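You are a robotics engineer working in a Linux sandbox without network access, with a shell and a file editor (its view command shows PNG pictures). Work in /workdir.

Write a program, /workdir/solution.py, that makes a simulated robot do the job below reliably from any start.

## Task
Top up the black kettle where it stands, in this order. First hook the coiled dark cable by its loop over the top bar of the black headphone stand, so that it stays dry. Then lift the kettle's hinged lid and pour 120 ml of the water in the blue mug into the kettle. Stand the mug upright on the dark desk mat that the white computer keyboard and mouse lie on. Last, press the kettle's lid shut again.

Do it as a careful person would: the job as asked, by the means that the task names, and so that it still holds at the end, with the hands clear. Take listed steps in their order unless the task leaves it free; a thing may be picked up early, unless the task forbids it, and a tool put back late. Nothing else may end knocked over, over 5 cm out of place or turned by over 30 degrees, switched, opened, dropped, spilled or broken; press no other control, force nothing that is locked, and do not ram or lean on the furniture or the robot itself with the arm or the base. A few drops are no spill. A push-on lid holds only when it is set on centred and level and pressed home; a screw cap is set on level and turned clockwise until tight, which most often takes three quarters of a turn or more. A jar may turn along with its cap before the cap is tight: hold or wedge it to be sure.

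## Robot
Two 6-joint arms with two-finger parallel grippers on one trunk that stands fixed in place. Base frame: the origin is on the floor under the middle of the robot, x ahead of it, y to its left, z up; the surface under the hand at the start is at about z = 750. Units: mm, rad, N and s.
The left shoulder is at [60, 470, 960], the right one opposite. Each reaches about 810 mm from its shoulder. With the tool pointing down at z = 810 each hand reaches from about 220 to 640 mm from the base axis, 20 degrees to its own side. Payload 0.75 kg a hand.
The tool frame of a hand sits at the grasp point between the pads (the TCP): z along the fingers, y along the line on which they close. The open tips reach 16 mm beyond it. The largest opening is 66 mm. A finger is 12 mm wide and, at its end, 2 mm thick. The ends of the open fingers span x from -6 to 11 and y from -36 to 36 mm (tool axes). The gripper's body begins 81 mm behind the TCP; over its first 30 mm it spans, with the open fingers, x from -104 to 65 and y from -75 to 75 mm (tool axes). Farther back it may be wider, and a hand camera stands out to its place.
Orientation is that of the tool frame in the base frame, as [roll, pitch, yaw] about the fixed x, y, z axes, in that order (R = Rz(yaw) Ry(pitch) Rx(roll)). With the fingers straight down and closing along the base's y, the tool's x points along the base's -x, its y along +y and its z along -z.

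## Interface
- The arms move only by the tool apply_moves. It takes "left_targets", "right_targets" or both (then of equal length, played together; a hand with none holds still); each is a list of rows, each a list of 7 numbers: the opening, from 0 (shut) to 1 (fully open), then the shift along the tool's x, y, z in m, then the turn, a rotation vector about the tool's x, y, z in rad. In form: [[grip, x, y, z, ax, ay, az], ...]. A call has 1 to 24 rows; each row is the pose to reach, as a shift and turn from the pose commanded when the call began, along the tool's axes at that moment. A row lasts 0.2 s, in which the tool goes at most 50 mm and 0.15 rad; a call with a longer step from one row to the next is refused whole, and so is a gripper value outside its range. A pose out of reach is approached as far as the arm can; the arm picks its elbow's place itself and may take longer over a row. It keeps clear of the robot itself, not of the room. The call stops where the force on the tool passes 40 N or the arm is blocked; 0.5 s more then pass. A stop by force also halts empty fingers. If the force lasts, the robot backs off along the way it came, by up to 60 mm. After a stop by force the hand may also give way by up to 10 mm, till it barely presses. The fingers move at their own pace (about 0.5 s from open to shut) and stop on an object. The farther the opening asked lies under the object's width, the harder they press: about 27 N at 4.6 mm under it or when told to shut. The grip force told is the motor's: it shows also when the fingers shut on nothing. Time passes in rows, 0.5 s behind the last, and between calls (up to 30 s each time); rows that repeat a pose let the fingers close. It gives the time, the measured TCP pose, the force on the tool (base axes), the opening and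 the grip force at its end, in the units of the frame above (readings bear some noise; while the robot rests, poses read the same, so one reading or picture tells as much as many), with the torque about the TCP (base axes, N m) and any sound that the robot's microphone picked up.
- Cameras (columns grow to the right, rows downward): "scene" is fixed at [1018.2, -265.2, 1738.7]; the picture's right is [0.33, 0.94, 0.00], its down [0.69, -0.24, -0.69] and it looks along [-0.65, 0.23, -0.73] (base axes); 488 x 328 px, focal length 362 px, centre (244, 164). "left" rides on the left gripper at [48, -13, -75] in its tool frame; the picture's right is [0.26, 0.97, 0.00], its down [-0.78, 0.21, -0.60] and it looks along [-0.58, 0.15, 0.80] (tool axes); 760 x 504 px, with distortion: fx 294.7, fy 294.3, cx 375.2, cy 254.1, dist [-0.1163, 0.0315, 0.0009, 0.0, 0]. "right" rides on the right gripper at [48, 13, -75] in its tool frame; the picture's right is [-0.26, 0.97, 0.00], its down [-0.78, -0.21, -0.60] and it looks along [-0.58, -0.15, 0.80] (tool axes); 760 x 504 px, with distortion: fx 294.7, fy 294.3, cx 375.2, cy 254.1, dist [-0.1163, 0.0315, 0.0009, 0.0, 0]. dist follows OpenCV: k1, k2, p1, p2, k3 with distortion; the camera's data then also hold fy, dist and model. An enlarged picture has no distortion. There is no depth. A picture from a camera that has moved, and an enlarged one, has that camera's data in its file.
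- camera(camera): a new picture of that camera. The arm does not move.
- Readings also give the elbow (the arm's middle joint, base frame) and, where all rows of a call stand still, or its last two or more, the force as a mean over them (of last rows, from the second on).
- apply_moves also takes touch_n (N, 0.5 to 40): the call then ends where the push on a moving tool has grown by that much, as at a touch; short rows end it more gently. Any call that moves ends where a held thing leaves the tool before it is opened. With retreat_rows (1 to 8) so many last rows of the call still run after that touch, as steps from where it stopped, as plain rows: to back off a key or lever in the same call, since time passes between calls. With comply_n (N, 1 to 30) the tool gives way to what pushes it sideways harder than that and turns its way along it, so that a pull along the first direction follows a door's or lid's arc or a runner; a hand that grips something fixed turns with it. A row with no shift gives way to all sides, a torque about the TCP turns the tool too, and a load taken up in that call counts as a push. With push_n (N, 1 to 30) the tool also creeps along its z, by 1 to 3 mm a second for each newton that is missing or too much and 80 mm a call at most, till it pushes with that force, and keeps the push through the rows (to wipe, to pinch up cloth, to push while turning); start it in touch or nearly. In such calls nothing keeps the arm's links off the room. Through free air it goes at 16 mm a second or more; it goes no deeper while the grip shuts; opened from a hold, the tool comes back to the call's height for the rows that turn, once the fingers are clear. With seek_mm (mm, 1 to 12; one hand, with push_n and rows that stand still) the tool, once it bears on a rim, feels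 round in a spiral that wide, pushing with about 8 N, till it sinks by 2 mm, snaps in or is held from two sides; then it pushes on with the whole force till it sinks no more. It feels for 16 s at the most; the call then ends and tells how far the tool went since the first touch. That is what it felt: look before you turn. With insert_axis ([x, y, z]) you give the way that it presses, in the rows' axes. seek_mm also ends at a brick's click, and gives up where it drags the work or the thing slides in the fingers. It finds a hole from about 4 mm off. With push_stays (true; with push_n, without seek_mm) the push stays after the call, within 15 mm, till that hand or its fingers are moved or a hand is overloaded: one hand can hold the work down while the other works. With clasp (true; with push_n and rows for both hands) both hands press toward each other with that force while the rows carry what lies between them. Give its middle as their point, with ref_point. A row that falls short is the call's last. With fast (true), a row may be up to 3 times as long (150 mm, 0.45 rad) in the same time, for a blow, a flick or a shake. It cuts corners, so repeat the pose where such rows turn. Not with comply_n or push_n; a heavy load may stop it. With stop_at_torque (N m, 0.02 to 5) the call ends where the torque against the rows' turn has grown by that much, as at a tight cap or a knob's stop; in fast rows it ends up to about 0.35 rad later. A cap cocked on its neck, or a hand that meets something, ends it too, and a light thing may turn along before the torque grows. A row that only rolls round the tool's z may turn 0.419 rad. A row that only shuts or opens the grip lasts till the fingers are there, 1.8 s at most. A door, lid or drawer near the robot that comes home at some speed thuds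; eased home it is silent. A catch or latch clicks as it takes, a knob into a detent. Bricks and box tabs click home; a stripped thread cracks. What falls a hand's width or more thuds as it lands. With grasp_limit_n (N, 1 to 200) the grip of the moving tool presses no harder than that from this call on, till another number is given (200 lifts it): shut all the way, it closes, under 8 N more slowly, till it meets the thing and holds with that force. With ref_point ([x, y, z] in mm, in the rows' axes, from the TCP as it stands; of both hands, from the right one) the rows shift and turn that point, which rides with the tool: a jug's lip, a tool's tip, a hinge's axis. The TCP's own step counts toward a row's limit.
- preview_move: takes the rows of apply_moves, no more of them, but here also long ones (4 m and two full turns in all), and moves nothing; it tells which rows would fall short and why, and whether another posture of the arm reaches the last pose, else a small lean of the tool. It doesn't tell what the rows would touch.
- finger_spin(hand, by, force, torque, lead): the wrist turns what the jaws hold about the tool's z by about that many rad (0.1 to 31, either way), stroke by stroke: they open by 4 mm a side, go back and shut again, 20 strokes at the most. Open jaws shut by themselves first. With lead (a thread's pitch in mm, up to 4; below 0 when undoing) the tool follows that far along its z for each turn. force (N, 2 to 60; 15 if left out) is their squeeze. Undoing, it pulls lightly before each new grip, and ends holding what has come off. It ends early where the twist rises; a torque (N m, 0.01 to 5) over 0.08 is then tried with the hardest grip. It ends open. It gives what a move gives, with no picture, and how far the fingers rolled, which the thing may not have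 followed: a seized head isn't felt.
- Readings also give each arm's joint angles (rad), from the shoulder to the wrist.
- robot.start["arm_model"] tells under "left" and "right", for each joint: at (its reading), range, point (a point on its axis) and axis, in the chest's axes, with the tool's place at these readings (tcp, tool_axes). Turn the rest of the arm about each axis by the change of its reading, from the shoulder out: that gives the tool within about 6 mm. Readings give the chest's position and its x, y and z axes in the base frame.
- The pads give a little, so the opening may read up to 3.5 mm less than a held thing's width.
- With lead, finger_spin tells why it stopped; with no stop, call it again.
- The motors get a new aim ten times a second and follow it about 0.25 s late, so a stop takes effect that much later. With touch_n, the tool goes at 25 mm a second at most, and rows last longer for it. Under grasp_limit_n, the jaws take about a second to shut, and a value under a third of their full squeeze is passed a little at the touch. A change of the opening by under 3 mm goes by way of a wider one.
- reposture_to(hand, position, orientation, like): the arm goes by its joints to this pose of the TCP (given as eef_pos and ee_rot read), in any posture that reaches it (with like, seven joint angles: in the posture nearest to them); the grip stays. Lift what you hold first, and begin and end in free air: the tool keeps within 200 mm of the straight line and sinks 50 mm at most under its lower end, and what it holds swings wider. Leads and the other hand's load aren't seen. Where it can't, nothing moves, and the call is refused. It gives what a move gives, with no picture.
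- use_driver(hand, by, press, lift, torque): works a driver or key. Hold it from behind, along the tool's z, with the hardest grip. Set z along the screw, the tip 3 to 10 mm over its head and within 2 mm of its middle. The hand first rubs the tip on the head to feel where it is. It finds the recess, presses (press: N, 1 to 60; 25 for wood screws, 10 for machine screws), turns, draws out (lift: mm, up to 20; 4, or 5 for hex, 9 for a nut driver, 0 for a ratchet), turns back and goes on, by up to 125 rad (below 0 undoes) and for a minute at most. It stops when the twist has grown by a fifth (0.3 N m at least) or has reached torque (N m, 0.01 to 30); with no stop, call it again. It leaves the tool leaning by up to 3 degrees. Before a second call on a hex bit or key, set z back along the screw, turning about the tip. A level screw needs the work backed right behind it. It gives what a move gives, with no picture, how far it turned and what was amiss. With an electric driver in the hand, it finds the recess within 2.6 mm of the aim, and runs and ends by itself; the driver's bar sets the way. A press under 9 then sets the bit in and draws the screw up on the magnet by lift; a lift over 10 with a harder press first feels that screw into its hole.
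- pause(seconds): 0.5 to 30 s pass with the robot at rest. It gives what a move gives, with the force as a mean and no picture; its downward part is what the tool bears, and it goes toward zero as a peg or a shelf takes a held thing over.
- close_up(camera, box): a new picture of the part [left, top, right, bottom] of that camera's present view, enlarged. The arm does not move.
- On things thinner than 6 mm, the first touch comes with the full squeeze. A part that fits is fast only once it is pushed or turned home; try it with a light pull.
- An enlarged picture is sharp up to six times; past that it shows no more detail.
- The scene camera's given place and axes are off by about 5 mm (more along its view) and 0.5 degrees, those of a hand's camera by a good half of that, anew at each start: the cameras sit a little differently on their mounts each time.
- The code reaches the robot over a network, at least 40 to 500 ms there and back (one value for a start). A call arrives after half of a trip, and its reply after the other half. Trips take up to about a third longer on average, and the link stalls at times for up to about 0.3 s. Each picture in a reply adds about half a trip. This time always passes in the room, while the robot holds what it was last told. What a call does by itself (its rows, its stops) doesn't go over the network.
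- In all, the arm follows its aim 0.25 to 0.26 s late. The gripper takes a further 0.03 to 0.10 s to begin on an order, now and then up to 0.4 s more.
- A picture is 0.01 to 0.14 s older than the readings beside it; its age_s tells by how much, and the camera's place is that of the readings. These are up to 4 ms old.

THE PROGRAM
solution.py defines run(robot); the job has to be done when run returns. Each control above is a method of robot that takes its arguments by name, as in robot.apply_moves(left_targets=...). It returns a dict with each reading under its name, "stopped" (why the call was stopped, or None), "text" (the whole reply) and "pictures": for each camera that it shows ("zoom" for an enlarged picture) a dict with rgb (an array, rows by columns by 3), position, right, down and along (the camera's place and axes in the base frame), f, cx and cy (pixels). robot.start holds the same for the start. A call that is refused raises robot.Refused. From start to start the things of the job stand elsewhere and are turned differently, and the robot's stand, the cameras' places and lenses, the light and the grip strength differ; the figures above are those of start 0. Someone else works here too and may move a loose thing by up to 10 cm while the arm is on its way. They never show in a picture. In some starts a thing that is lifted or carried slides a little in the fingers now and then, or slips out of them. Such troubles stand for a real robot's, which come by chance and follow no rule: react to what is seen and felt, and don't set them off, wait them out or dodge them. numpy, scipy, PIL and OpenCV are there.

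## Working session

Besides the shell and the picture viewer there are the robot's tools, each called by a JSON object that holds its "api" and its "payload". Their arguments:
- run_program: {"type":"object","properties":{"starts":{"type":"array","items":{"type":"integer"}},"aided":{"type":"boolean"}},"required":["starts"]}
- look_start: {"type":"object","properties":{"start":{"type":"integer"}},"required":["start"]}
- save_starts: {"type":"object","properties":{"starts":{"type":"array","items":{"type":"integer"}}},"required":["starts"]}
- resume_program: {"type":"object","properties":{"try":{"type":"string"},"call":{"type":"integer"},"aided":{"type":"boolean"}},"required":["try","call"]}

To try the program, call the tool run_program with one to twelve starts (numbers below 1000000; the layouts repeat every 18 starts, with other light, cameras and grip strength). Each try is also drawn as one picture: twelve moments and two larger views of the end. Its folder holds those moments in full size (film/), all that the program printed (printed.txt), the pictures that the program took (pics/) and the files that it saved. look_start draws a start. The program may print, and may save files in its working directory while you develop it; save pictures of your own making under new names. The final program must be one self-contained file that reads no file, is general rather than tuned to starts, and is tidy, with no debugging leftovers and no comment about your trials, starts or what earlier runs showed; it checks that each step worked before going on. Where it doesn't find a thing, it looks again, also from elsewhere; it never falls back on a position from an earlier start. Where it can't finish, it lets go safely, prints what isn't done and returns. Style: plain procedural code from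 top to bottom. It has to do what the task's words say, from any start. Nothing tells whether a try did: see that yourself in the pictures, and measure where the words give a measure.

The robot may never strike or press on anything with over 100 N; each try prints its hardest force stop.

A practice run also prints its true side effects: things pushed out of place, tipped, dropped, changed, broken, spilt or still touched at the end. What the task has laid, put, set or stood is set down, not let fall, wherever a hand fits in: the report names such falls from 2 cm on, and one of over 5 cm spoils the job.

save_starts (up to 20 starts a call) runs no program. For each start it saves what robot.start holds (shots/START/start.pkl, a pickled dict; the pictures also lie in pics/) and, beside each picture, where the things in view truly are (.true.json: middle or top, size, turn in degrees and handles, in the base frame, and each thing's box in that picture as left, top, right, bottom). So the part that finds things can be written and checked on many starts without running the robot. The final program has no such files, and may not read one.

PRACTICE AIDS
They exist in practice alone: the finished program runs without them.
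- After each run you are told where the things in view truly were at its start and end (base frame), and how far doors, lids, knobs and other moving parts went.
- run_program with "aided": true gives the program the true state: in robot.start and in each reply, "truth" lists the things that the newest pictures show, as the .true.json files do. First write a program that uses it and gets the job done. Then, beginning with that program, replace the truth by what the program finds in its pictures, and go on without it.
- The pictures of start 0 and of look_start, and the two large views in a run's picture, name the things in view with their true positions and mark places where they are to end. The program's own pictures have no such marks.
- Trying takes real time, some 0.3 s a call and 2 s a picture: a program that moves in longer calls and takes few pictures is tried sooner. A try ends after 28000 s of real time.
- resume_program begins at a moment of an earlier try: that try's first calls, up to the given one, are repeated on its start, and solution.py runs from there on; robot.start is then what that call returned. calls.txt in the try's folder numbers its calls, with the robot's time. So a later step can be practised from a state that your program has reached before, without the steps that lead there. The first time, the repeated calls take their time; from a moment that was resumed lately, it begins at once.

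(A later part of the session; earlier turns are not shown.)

View /workdir/pics/m.png

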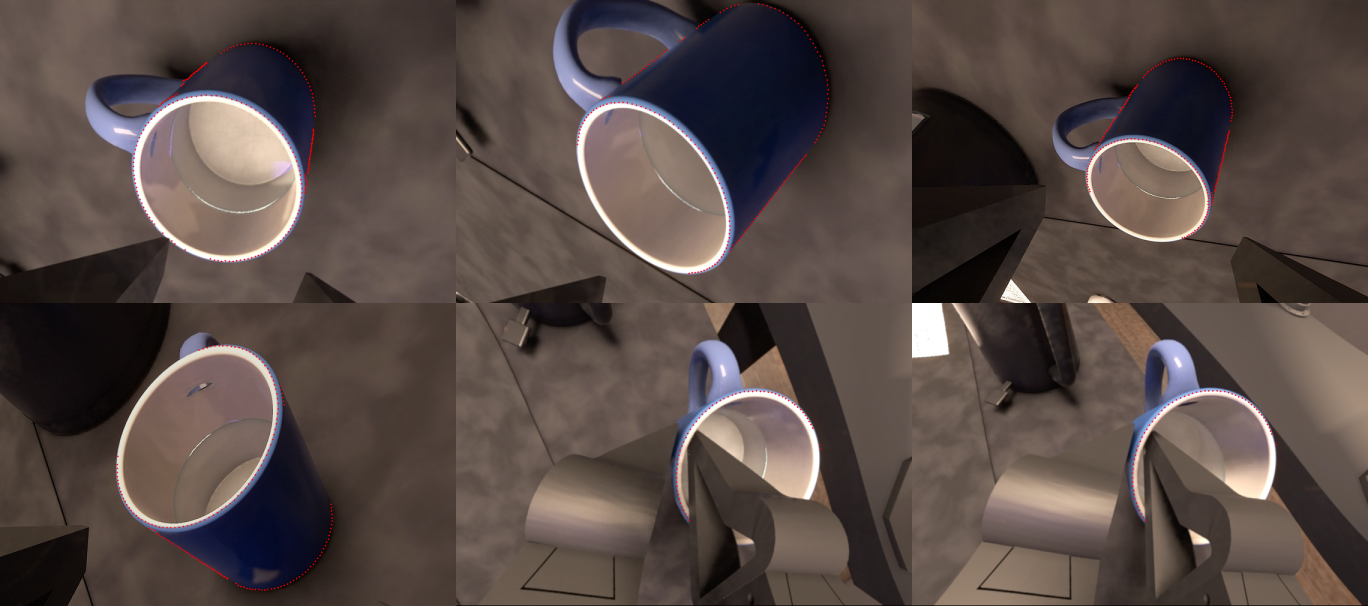

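```bash
cd /workdir; ls; ls dev; wc -l dev/p*.py dev/rec.py; cat dev/build.sh
```

```text
__pycache__
dev
pics
runs
shots
solution.py
start0
__pycache__
build.sh
e1.py
e2.py
e3.py
e4.py
kin.py
lay.py
mont.py
p1_arm.py
p2_calib.py
p3_things.py
p4_plan.py
p5_cable.py
p6_lid.py
p7_mug.py
rec.py
reg_003_start4.pkl
reg_003_start7.pkl
sol.py
t1.py
t10.py
t11.py
t12.py
t13.py
t14.py
t2.py
t3.py
t4.py
t5.py
t6.py
t7.py
t8.py
t9.py
u.py
vis.py
  261 dev/p1_arm.py
  272 dev/p2_calib.py
  329 dev/p3_things.py
  159 dev/p4_plan.py
   74 dev/p5_cable.py
   33 dev/p6_lid.py
   78 dev/p7_mug.py
   46 dev/rec.py
 1252 total
#!/bin/bash
# build.sh [experiment.py] : solution.py = parts (+ recorder + experiment)
cd /workdir/dev
cat p[0-9]_*.py > sol.py
if [ -n "$1" ]; then cat sol.py rec.py "$1" > ../solution.py; else cp sol.py ../solution.py; fi
python3 -m py_compile ../solution.py && wc -l ../solution.py
```

```bash
cd /workdir/dev; cat p1_arm.py p2_calib.py
```

```text
"""Hook the cable on the stand, open the kettle, pour 120 ml, stand the mug on the mat, shut the lid.

The arms are first calibrated against the scene camera on the pattern of the desk. The things are
found by fitting their outlines to the pictures, and every move is planned clear of them.
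Units: mm, rad, ml. Poses are 4 x 4 matrices; most functions take whole arrays of them.
"""
from itertools import product
from types import SimpleNamespace

import cv2
import numpy as np
from scipy import ndimage
from scipy.spatial.transform import Rotation

HANDS = ("left", "right")
X, Y, Z = np.eye(3)
DEG = np.pi / 180
DESK = 750.0


# ---------------------------------------------------------------- geometry

def unit(v):
    return v / np.maximum(np.linalg.norm(v, axis=-1, keepdims=True), 1e-9)


def heading(angle):
    return np.stack([np.cos(angle), np.sin(angle), np.zeros_like(angle)], -1)


def wrap(angle):
    return (angle + np.pi) % (2 * np.pi) - np.pi


def turn(axis, angle):
    """Pose that turns about an axis through the origin."""
    k = np.cross(np.eye(3), np.asarray(axis)[..., None, :])
    angle = np.asarray(angle, float)[..., None, None]
    rotation = np.eye(3) + np.sin(angle) * k + (1 - np.cos(angle)) * (k @ k)
    out = np.zeros(rotation.shape[:-2] + (4, 4))
    out[..., :3, :3], out[..., 3, 3] = rotation, 1
    return out


def shift(x, y=None, z=None):
    """Pose that shifts by a vector, or by three parts."""
    v = np.asarray(x, float) if y is None else np.stack(np.broadcast_arrays(x, y, z), -1)
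    out = np.tile(np.eye(4), v.shape[:-1] + (1, 1))
    out[..., :3, 3] = v
    return out


def twist(x):
    """Pose from a rotation vector and a shift."""
    return shift(x[3:]) @ turn(unit(x[:3]), np.linalg.norm(x[:3]))


def inverse(pose):
    out = np.array(pose)
    out[..., :3, :3] = np.swapaxes(pose[..., :3, :3], -1, -2)
    out[..., :3, 3:] = -out[..., :3, :3] @ pose[..., :3, 3:]
    return out


def placed(pose, points):
    return points @ np.swapaxes(pose[..., :3, :3], -1, -2) + pose[..., None, :3, 3]


def gap(a, b):
    """Distance and angle between poses."""
    cosine = ((a[..., :3, :3] * b[..., :3, :3]).sum((-1, -2)) - 1) / 2
    return np.linalg.norm(a[..., :3, 3] - b[..., :3, 3], axis=-1), np.arccos(np.clip(cosine, -1, 1))


def between(a, b, count):
    """Poses along the straight way from a to b."""
    s = np.linspace(0, 1, count)
    spin = Rotation.from_matrix(a[:3, :3].T @ b[:3, :3]).as_rotvec()
    return shift(np.outer(s, b[:3, 3] - a[:3, 3])) @ a @ turn(unit(spin), s * np.linalg.norm(spin))


def least_squares(errors, start, spread, outlier, rounds=5):
    """Robust Gauss-Newton fit that keeps the unknowns within about `spread` of zero."""
    x, spread = np.array(start, float), np.asarray(spread, float)
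    for _ in range(rounds):
        e = errors(x)
        slope = np.column_stack([errors(x + 1e-3 * step) - e for step in np.diag(spread)]) * 1e3
        weighted = slope.T / (1 + (e / outlier) ** 2)
        x -= spread * np.linalg.solve(weighted @ slope + np.eye(len(x)), weighted @ e + x / spread)
    return x


# ---------------------------------------------------------------- arms

JOINTS = [0, 1, 3, 4, 5, 6]
PLAY = np.array([0.22, 0.95, 0.45, 0.18, 0.2, 0.32]) * DEG   # half the lag that friction leaves in a joint
DROOP = np.array([0, 0.2, 0.09, 0.7, 0.5, 0]) * DEG          # sag for each N m of the arm's own weight
FULL_OPEN = 66.0


def make_arm(start, hand):
    model = start["arm_model"][hand]
    points, ranges = np.array(model["point"]), np.array(model["range"])[JOINTS]
    upper = points[3] - points[1]
    outward = np.cross(model["axis"][1], Z)
    return SimpleNamespace(
        hand=hand, side=np.sign(model["axis"][0][2]), low=ranges[:, 0], high=ranges[:, 1],
        shoulder=np.round(start["chest position"]) + points[1], upper=np.linalg.norm(upper),
        crank=np.arctan2(upper @ outward, upper[2]) - model["at"][1],
        fore=np.linalg.norm(points[5] - points[3]), reach=np.linalg.norm(model["tcp"] - points[5]),
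        offsets=np.zeros(6), mount=np.eye(4), order=None, lean=np.zeros(6), bias=np.zeros(6),
        opening=FULL_OPEN, load=None)


def links(arm, q):
    """Frames at the shoulder, the elbow and the wrist, and the tool's pose."""
    q = np.moveaxis(q, -1, 0)
    shoulder = shift(arm.shoulder) @ turn(Z, arm.side * q[0]) @ turn(Y, q[1] + arm.crank)
    elbow = shoulder @ shift(0, 0, arm.upper) @ turn(Y, q[2] - arm.crank)
    wrist = elbow @ shift(0, 0, arm.fore) @ turn(Z, arm.side * q[3]) @ turn(Y, q[4])
    return shoulder, elbow, wrist, wrist @ shift(0, 0, arm.reach) @ turn(Z, arm.side * q[5])


def tool_at(arm, q):
    return links(arm, q)[3]


def joints_for(arm, pose):
    """Joint angles for tool poses, and how far each keeps from any limit (below 0: out of reach)."""
    wrist = pose[..., :3, 3] - arm.reach * pose[..., :3, 2] - arm.shoulder
    swing = np.arctan2(wrist[..., 1], wrist[..., 0])
    out = np.hypot(wrist[..., 0], wrist[..., 1])
    cosine = ((wrist ** 2).sum(-1) - arm.upper ** 2 - arm.fore ** 2) / (2 * arm.upper * arm.fore)
    bend = np.arccos(np.clip(cosine, -1, 1))
    rise = np.arctan2(out, wrist[..., 2]) - np.arctan2(arm.fore * np.sin(bend), arm.upper + arm.fore * np.cos(bend))
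    r = inverse(turn(Z, swing) @ turn(Y, rise + bend)) @ pose
    q = np.stack([arm.side * swing, rise - arm.crank, bend + arm.crank,
                  arm.side * np.arctan2(r[..., 1, 2], r[..., 0, 2]), np.arccos(np.clip(r[..., 2, 2], -1, 1)),
                  arm.side * np.arctan2(r[..., 2, 1], -r[..., 2, 0])], -1)
    return q, joint_room(arm, q)


def joint_room(arm, q):
    """Least angle left to a joint's end, to a stretched elbow or to a straight wrist."""
    ends = np.minimum(q - arm.low, arm.high - q).min(-1) - 4 * DEG
    return np.minimum.reduce([ends, (q[..., 2] - arm.crank - 32 * DEG) / 1.5, q[..., 4] - 14 * DEG,
                              100 * DEG - np.abs(q[..., 0])])


def droop(arm, q):
    shoulder, elbow, wrist, _ = links(arm, q)
    s, e, w = (frame[..., :3, 3] / 1000 for frame in (shoulder, elbow, wrist))
    hand = w + 0.07 * wrist[..., :3, 2]
    at_wrist = np.cross(hand - w, -8.8 * Z)
    at_elbow = np.cross(hand - e, -8.8 * Z) + np.cross((w - e) / 2, -6.9 * Z)
    at_shoulder = at_elbow + np.cross(e - s, -19.6 * Z)
    pairs = [(at_shoulder, Z), (at_shoulder, shoulder[..., :3, 1]), (at_elbow, shoulder[..., :3, 1]),
             (at_wrist, arm.side * elbow[..., :3, 2]), (at_wrist, wrist[..., :3, 1]), (at_wrist, wrist[..., :3, 2])]
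    return DROOP * np.stack([(torque * axis).sum(-1) for torque, axis in pairs], -1)


def note(w, reply):
    """Keeps the newest readings."""
    for arm in w.arms.values():
        if arm.hand + "_eef_pos" not in reply:
            continue
        arm.read = shift(reply[arm.hand + "_eef_pos"])
        arm.read[:3, :3] = Rotation.from_euler("xyz", reply[arm.hand + "_ee_rot"]).as_matrix()
        arm.motors = np.array(reply[arm.hand + "_joint angles"])[JOINTS]
        arm.width = reply[arm.hand + "_width"]
    return reply


def joints_now(arm):
    return arm.motors + arm.offsets


def true_tool(arm, motors, read, offsets):
    return tool_at(arm, motors + offsets) @ inverse(tool_at(arm, motors)) @ read


def tool_now(arm):
    return true_tool(arm, arm.motors, arm.read, arm.offsets)


def anchor(w, arm):
    """Orders the arm to where it is, so that the pose that rows count from is known."""
    arm.order = arm.motors - droop(arm, arm.motors) - arm.bias
    arm.lean = np.zeros(6)
    pose = tool_at(arm, arm.order)
    note(w, w.robot.reposture_to(hand=arm.hand, position=pose[:3, 3].tolist(),
                                 orientation=Rotation.from_matrix(pose[:3, :3]).as_euler("xyz").tolist(),
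                                 like=np.insert(arm.order, 2, 0).tolist()))


def send(w, arm, orders, **options):
    """Plays motor angles as rows; tells why they were stopped, if they were."""
    way = [arm.order]
    for q in orders:
        far, turned = gap(tool_at(arm, way[-1]), tool_at(arm, q))
        way.extend(np.linspace(way[-1], q, int(max(far / 46, turned / 0.14)) + 2)[1:])
    for first in range(1, len(way), 24):
        steps = inverse(tool_at(arm, arm.order)) @ tool_at(arm, np.array(way[first:first + 24]))
        rows = np.column_stack([np.full(len(steps), arm.opening / FULL_OPEN), steps[:, :3, 3] / 1000,
                                Rotation.from_matrix(steps[:, :3, :3]).as_rotvec()])
        reply = note(w, w.robot.apply_moves(**{arm.hand + "_targets": rows.tolist()}, **options))
        arm.order = way[first + len(steps) - 1]
        if reply["stopped"]:
            anchor(w, arm)
            return reply["stopped"]
    return None


def follow(w, arm, path, pace=30.0, learn=True, **options):
    """Follows a dense joint path at up to `pace` mm a row, leading each joint by its friction and sag."""
    path = np.vstack([joints_now(arm), path])
    poses = tool_at(arm, path)
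    far, turned = gap(poses[:-1], poses[1:])
    length = np.r_[0, np.cumsum(np.maximum.reduce([far, 250 * turned, 200 * np.abs(np.diff(path, axis=0)).max(1)]))]
    calls = int(length[-1] / (pace * 13)) + 1
    count = max(3, int(1.6 * length[-1] / calls / pace) + 1)
    ease = (1 - np.cos(np.pi * np.arange(count + 1) / count)) / 2
    for call in range(calls):
        marks = (call + ease) * length[-1] / calls
        goals = np.column_stack([np.interp(marks, length, column) for column in path.T]) - arm.offsets
        orders = []
        for before, goal in zip(goals, goals[1:]):
            arm.lean = np.clip(arm.lean + (goal - before) / (0.15 * DEG), -1, 1)
            orders.append(goal - droop(arm, goal) - arm.bias + PLAY * arm.lean)
        stopped = send(w, arm, orders, **options)
        if stopped:
            return stopped
        if learn:
            arm.bias += 0.7 * (arm.motors - goals[-1]) * (np.abs(arm.lean) > 0.9)
    return None


def settle(w, arm, goal, within=1.0, tries=4):
    """Corrects the arm in free air till the tool reads within so many mm of a joint goal."""
    for _ in range(tries):
        far, turned = gap(tool_now(arm), tool_at(arm, goal))
        if max(far, 100 * turned) < within:
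            break
        miss = goal - joints_now(arm)
        off = np.abs(miss) > np.array([0.05, 0.06, 0.07, 0.15, 0.15, 0.3]) * DEG * within
        lean = np.where(off, np.sign(miss), arm.lean)
        order = arm.order + off * miss + 0.85 * PLAY * (lean - arm.lean)
        arm.lean = lean
        if send(w, arm, np.linspace(arm.order, order, 3)[1:]):
            break
        motors = goal - arm.offsets
        arm.bias = motors - droop(arm, motors) + PLAY * arm.lean - arm.order


def grip(w, arm, opening, **options):
    """Moves the fingers alone and gives the width that they reach."""
    arm.opening = opening
    send(w, arm, [arm.order] * 3, **options)
    return arm.width


# ---------------------------------------------------------------- pictures

def take(w, camera, box=None):
    """A new view: the picture with its lens and the camera's true pose."""
    reply = w.robot.camera(camera=camera) if box is None else w.robot.close_up(camera=camera, box=box)
    picture = note(w, reply)["pictures"][camera if box is None else "zoom"]
    given = shift(picture["position"])
    given[:3, :3] = Rotation.from_matrix(np.column_stack([picture[k] for k in ("right", "down", "along")])).as_matrix()
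    view = SimpleNamespace(camera=camera, rgb=picture["rgb"], given=given, f=picture["f"], cache={},
                           fy=picture.get("fy", picture["f"]), cx=picture["cx"] - 0.5, cy=picture["cy"] - 0.5,
                           dist=np.array(picture.get("dist", np.zeros(5))))
    if camera != "scene":
        arm = w.arms[camera]
        view.motors, view.width = arm.motors, arm.width
        view.on_tool = w.on_tool[camera]
    locate_view(w, view)
    return view


def locate_view(w, view):
    if view.camera == "scene":
        view.pose = view.given @ w.scene_error
    else:
        arm = w.arms[view.camera]
        view.tool = true_tool(arm, view.motors, view.given @ inverse(view.on_tool), arm.offsets)
        view.pose = view.tool @ view.on_tool @ arm.mount


def project(view, points, pose=None):
    """Pixels of base points, and whether they lie in the picture."""
    pose = view.pose if pose is None else pose
    local = (points - pose[:3, 3]) @ pose[:3, :3]
    depth = np.maximum(local[..., 2], 1.0)
    x, y = local[..., 0] / depth, local[..., 1] / depth
    if view.dist.any():
        k1, k2, p1, p2, k3 = view.dist
        r2 = x * x + y * y
        scale = 1 + r2 * (k1 + r2 * (k2 + r2 * k3))
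        x, y = (x * scale + 2 * p1 * x * y + p2 * (r2 + 2 * x * x), y * scale + p1 * (r2 + 2 * y * y) + 2 * p2 * x * y)
    u, v = view.cx + view.f * x, view.cy + view.fy * y
    height, width = view.rgb.shape[:2]
    return np.stack([u, v], -1), (depth > 1) & (u >= 0) & (v >= 0) & (u <= width - 1) & (v <= height - 1)


def rays_of(view, pixels):
    """Directions of pixels in the camera's axes."""
    lens = np.array([[view.f, 0, view.cx], [0, view.fy, view.cy], [0, 0, 1]])
    flat = cv2.undistortPointsIter(np.reshape(pixels, (-1, 1, 2)).astype(float), lens, view.dist, None, None,
                                   (cv2.TERM_CRITERIA_COUNT, 20, 0))[:, 0]
    return np.column_stack([flat, np.ones(len(flat))])


def on_level(pose, rays, height):
    """Where a camera's rays meet a level plane."""
    way = rays @ pose[:3, :3].T
    return pose[:3, 3] + way * ((height - pose[2, 3]) / way[:, 2])[:, None]


def sample(image, pixels):
    flat = np.clip(pixels, -9, 9999).astype(np.float32).reshape(-1, 2)
    padded = np.pad(flat, ((0, -len(flat) % 512), (0, 0))).reshape(-1, 512, 2)
    values = cv2.remap(image, padded, None, cv2.INTER_LINEAR, borderMode=cv2.BORDER_REPLICATE)
    return values.reshape((-1,) + image.shape[2:])[:len(flat)].reshape(pixels.shape[:-1] + image.shape[2:])


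def blur(image, sigma):
    return cv2.GaussianBlur(np.asarray(image, np.float32), (0, 0), sigma)


def zoom_on(w, camera, centre, radius):
    """An enlarged view of a ball around a base point; None if the camera doesn't see it."""
    whole = SimpleNamespace(**vars(w.whole[camera]))
    if camera != "scene":
        arm = w.arms[camera]
        whole.pose = tool_now(arm) @ w.on_tool[camera] @ arm.mount
    else:
        locate_view(w, whole)
    pixels, seen = project(whole, centre + radius * np.vstack([np.zeros(3), np.eye(3), -np.eye(3)]))
    if not seen[0]:
        return None
    size = np.array(whole.rgb.shape[1::-1], float)
    half = size / 2 * np.clip(np.abs(pixels - pixels[0]).max() * 2 / size[1], 1 / 6, 1)
    middle = np.clip(pixels[0], half, size - half)
    return take(w, camera, np.r_[middle - half, middle + half].tolist())


# ---------------------------------------------------------------- the desk as a map, and calibration

CELL = 2.0
PLAN = np.stack(np.meshgrid(np.arange(60, 1000, CELL), np.arange(-950, 950, CELL), [DESK], indexing="ij"), -1)[:, :, 0]
MAT_THICKNESS = 3.0


def from_above(views, pose=None):
    """The views laid on the desk's plane, and where they cover it."""
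    total, count = 0, 0
    for view in views:
        pixels, seen = project(view, PLAN, pose)
        total = total + sample(view.rgb, pixels) * seen[..., None].astype(np.float32)
        count = count + seen
    return total / np.maximum(count, 1)[..., None], count > 0


def band(image, known, fine, coarse):
    shade = np.log(image.mean(-1) + 3) * known
    return (blur(shade, fine) / (blur(known, fine) + 1e-6) - blur(shade, coarse) / (blur(known, coarse) + 1e-6)) * known


def leather(image, known):
    """The faint pattern of the desk's cover, blanked wherever something else shows."""
    other = (np.abs(band(image, known, 1, 3)) > 0.06) | (image.mean(-1) > 170) | ~known
    plain = ~ndimage.maximum_filter(other, 7)
    return np.clip(band(image, plain, 1, 6), -0.1, 0.1).astype(np.float32), plain


def match_patches(pattern, plain, chart, reach, least):
    """Desk points of a view's patches, where the map has them, and how alike they are."""
    half, found = 16, []
    edge = half + reach
    usable = (ndimage.uniform_filter(plain * 1.0, 2 * half) > 0.7) & (ndimage.uniform_filter(chart[1] * 1.0, 2 * half) > 0.3)
    for i, j in product(range(edge, pattern.shape[0] - edge, 12), range(edge, pattern.shape[1] - edge, 12)):
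        patch = pattern[i - half:i + half + 1, j - half:j + half + 1]
        if not usable[i, j] or patch.std() < 0.006:
            continue
        alike = cv2.matchTemplate(chart[0][i - edge:i + edge + 1, j - edge:j + edge + 1], patch, cv2.TM_CCORR_NORMED)
        _, best, _, (v, u) = cv2.minMaxLoc(alike)
        if best > least and min(u, v) > 0 and max(u, v) < 2 * reach:
            peak = [u + peak_offset(*alike[u - 1:u + 2, v]), v + peak_offset(*alike[u, v - 1:v + 2]), reach]
            found.append(np.r_[PLAN[i, j], PLAN[i, j] + CELL * (np.array(peak) - reach), best])
    found = np.reshape(found, (-1, 7))
    return found[:, :3], found[:, 3:6], found[:, 6]


def peak_offset(before, at, after):
    return 0.5 * (before - after) / np.minimum(before - 2 * at + after, -1e-9)


def agreeing(eye, seen, mapped, alike):
    """The largest set of matches that one small turn of the camera explains."""
    a, b = unit(seen - eye), unit(mapped - eye)
    best = np.zeros(len(a), bool)
    for pair in np.random.default_rng(0).integers(len(a), size=(200, 2)):
        if np.linalg.norm(a[pair[0]] - a[pair[1]]) > 0.05:
            spin = Rotation.align_vectors(b[pair], a[pair])[0]
            fits = np.linalg.norm(spin.apply(a) - b, axis=1) < 0.02
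            if spin.magnitude() < 0.2 and alike[fits].sum() > alike[best].sum():
                best = fits
    return best


def register(w, view, stages=((36, 0.5, 8), (8, 0.5, 3), (4, 0.6, 2))):
    """Matches a hand's view to the map: the camera's pose, its rays and their points on the map."""
    pose, x = view.pose, np.zeros(6)
    for reach, least, tolerance in stages:
        seen, mapped, alike = match_patches(*leather(*from_above([view], pose)), w.chart, reach, least)
        keep = agreeing(pose[:3, 3], seen, mapped, alike) if reach > 20 and len(seen) else alike > 0
        if keep.sum() < 10:
            return None
        rays, mapped = placed(inverse(pose), seen[keep]), mapped[keep]

        def errors(x):
            return (on_level(view.pose @ twist(x), rays, DESK) - mapped)[:, :2].ravel()
        for outlier in (20 * tolerance if reach > 20 else tolerance, tolerance / 2):
            x = least_squares(errors, x, [0.1] * 3 + [30] * 3, outlier, 4)
        pose = view.pose @ twist(x)
    good = np.linalg.norm(errors(x).reshape(-1, 2), axis=1) < tolerance
    return (pose, rays[good], mapped[good]) if good.sum() >= 40 and good.mean() > 0.5 else None


def surface_height(w, points):
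    if w.mat is None:
        return np.full(len(points), DESK)
    return DESK + MAT_THICKNESS * ((points - w.mat.edge) @ w.mat.inward > 0)


def calibrate(w):
    """Fits the joints' offsets and the three cameras' mounts to all matches; gives the misfit in mm."""
    spread = np.r_[[0.008] * 3, 4, 4, 7, np.tile(np.r_[np.array([0.5, 0.6, 0.6, 2.5, 2, 3]) * DEG, [0.005] * 3, 2.5, 2.5, 4], 2)]
    scene = w.whole["scene"].given
    sets = []
    for view, rays, mapped in w.matches:
        pick = np.linspace(0, len(rays) - 1, min(len(rays), 70)).astype(int)
        sets.append((view, rays[pick], placed(inverse(scene), mapped[pick]), surface_height(w, mapped[pick])))

    def adopt(x):
        w.scene_error = twist(x[:6])
        for arm, part in zip(w.arms.values(), x[6:].reshape(2, 12)):
            arm.offsets, arm.mount = part[:6].copy(), twist(part[6:])

    def errors(x):
        adopt(x)
        out = []
        for view, rays, scene_rays, height in sets:
            locate_view(w, view)
            out.append((on_level(view.pose, rays, height) - on_level(scene @ w.scene_error, scene_rays, height))[:, :2])
        return np.concatenate(out).ravel() / 4
    x = least_squares(errors, least_squares(errors, np.zeros(30), spread, 100, 2), spread, 0.7, 4)
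    misfit = 4 * np.median(np.abs(errors(x)))
    for view in w.views:
        locate_view(w, view)
    return misfit


def aimed(position, target, roll):
    """Tool poses at positions, pointing at targets; at roll 0 the camera is on the robot's side."""
    way = unit(np.asarray(target, float) - position)
    tilt = turn(unit(np.cross(-Z, way)), np.arccos(np.clip(-way[..., 2], -1, 1)))
    return shift(position) @ tilt @ turn(Z, roll) @ turn(Y, np.pi)


def joint_line(a, b):
    return np.linspace(a, b, int(np.abs(b - a).max() / (2 * DEG)) + 2)


def rest_joints(arm):
    """Folded over the robot's own base, out of the scene camera's way."""
    inward = arm.side * 55 * DEG
    spot = arm.shoulder + 200 * heading(inward) + 200 * Z
    return joints_for(arm, aimed(spot, spot - Z, inward))[0]


# Right hand's place (x, y, z), the desk point that it aims at (x, y) and its roll in degrees; the left is its mirror image.
SURVEY = [((300, -200, 1110), (340, -200), 20), ((420, -200, 1110), (400, 0), 110), ((330, -120, 1110), (520, 0), -20),
          ((440, -340, 1110), (360, -260), -90), ((400, -520, 1110), (400, -350), 80), ((290, -400, 1110), (480, -400), 0)]
SURVEY_MORE = [((420, -250, 1100), (420, -100), 60), ((350, -250, 1100), (300, -50), -40), ((450, -380, 1100), (480, -200), 120)]


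def survey(w):
    """Maps the desk with the scene camera, looks it over with both hands and calibrates them."""
    for arm in w.arms.values():
        anchor(w, arm)
        follow(w, arm, joint_line(joints_now(arm), rest_joints(arm)), 45)
    w.whole["scene"] = take(w, "scene")
    size = np.array(w.whole["scene"].rgb.shape[1::-1])
    pixels, seen = project(w.whole["scene"], PLAN[90:380:10, 125:-125:10])
    for corner in product(range(3), range(3)):
        low, high = np.array(corner) * size * 0.32, (np.array(corner) * 0.32 + 0.36) * size
        if (seen & (pixels > low).all(-1) & (pixels < high).all(-1)).sum() > 10:
            w.views.append(take(w, "scene", np.r_[low, high].tolist()))
    w.chart = leather(*from_above(w.views))
    for arm in w.arms.values():
        mirror, matched = np.array([1, arm.side, 1]), 0
        for number, (spot, target, roll) in enumerate(SURVEY + SURVEY_MORE):
            if number >= len(SURVEY) and matched >= 5:
                break
            goal = joints_for(arm, aimed(mirror * spot, mirror * (*target, DESK), arm.side * roll * DEG))[0]
            follow(w, arm, joint_line(joints_now(arm), goal), 45)
            view = w.whole[arm.hand] = take(w, arm.hand)
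            w.views.append(view)
            found = register(w, view)
            if found:
                w.matches.append((view, *found[1:]))
                matched += 1
        follow(w, arm, joint_line(joints_now(arm), rest_joints(arm)), 45)
        if matched < 3:
            raise RuntimeError(f"the {arm.hand} hand's pictures can't be matched to the desk")
    if calibrate(w) > 2.5:
        raise RuntimeError("the arms can't be calibrated")


def make_world(robot):
    w = SimpleNamespace(robot=robot, arms={hand: make_arm(robot.start, hand) for hand in HANDS}, scene_error=np.eye(4),
                        on_tool={}, whole={}, views=[], matches=[], chart=None, mat=None, things={}, lid=0.0)
    note(w, robot.start)
    for hand, arm in w.arms.items():
        picture = robot.start["pictures"][hand]
        given = shift(picture["position"])
        given[:3, :3] = Rotation.from_matrix(np.column_stack([picture[k] for k in ("right", "down", "along")])).as_matrix()
        w.on_tool[hand] = inverse(arm.read) @ given
    return w
```

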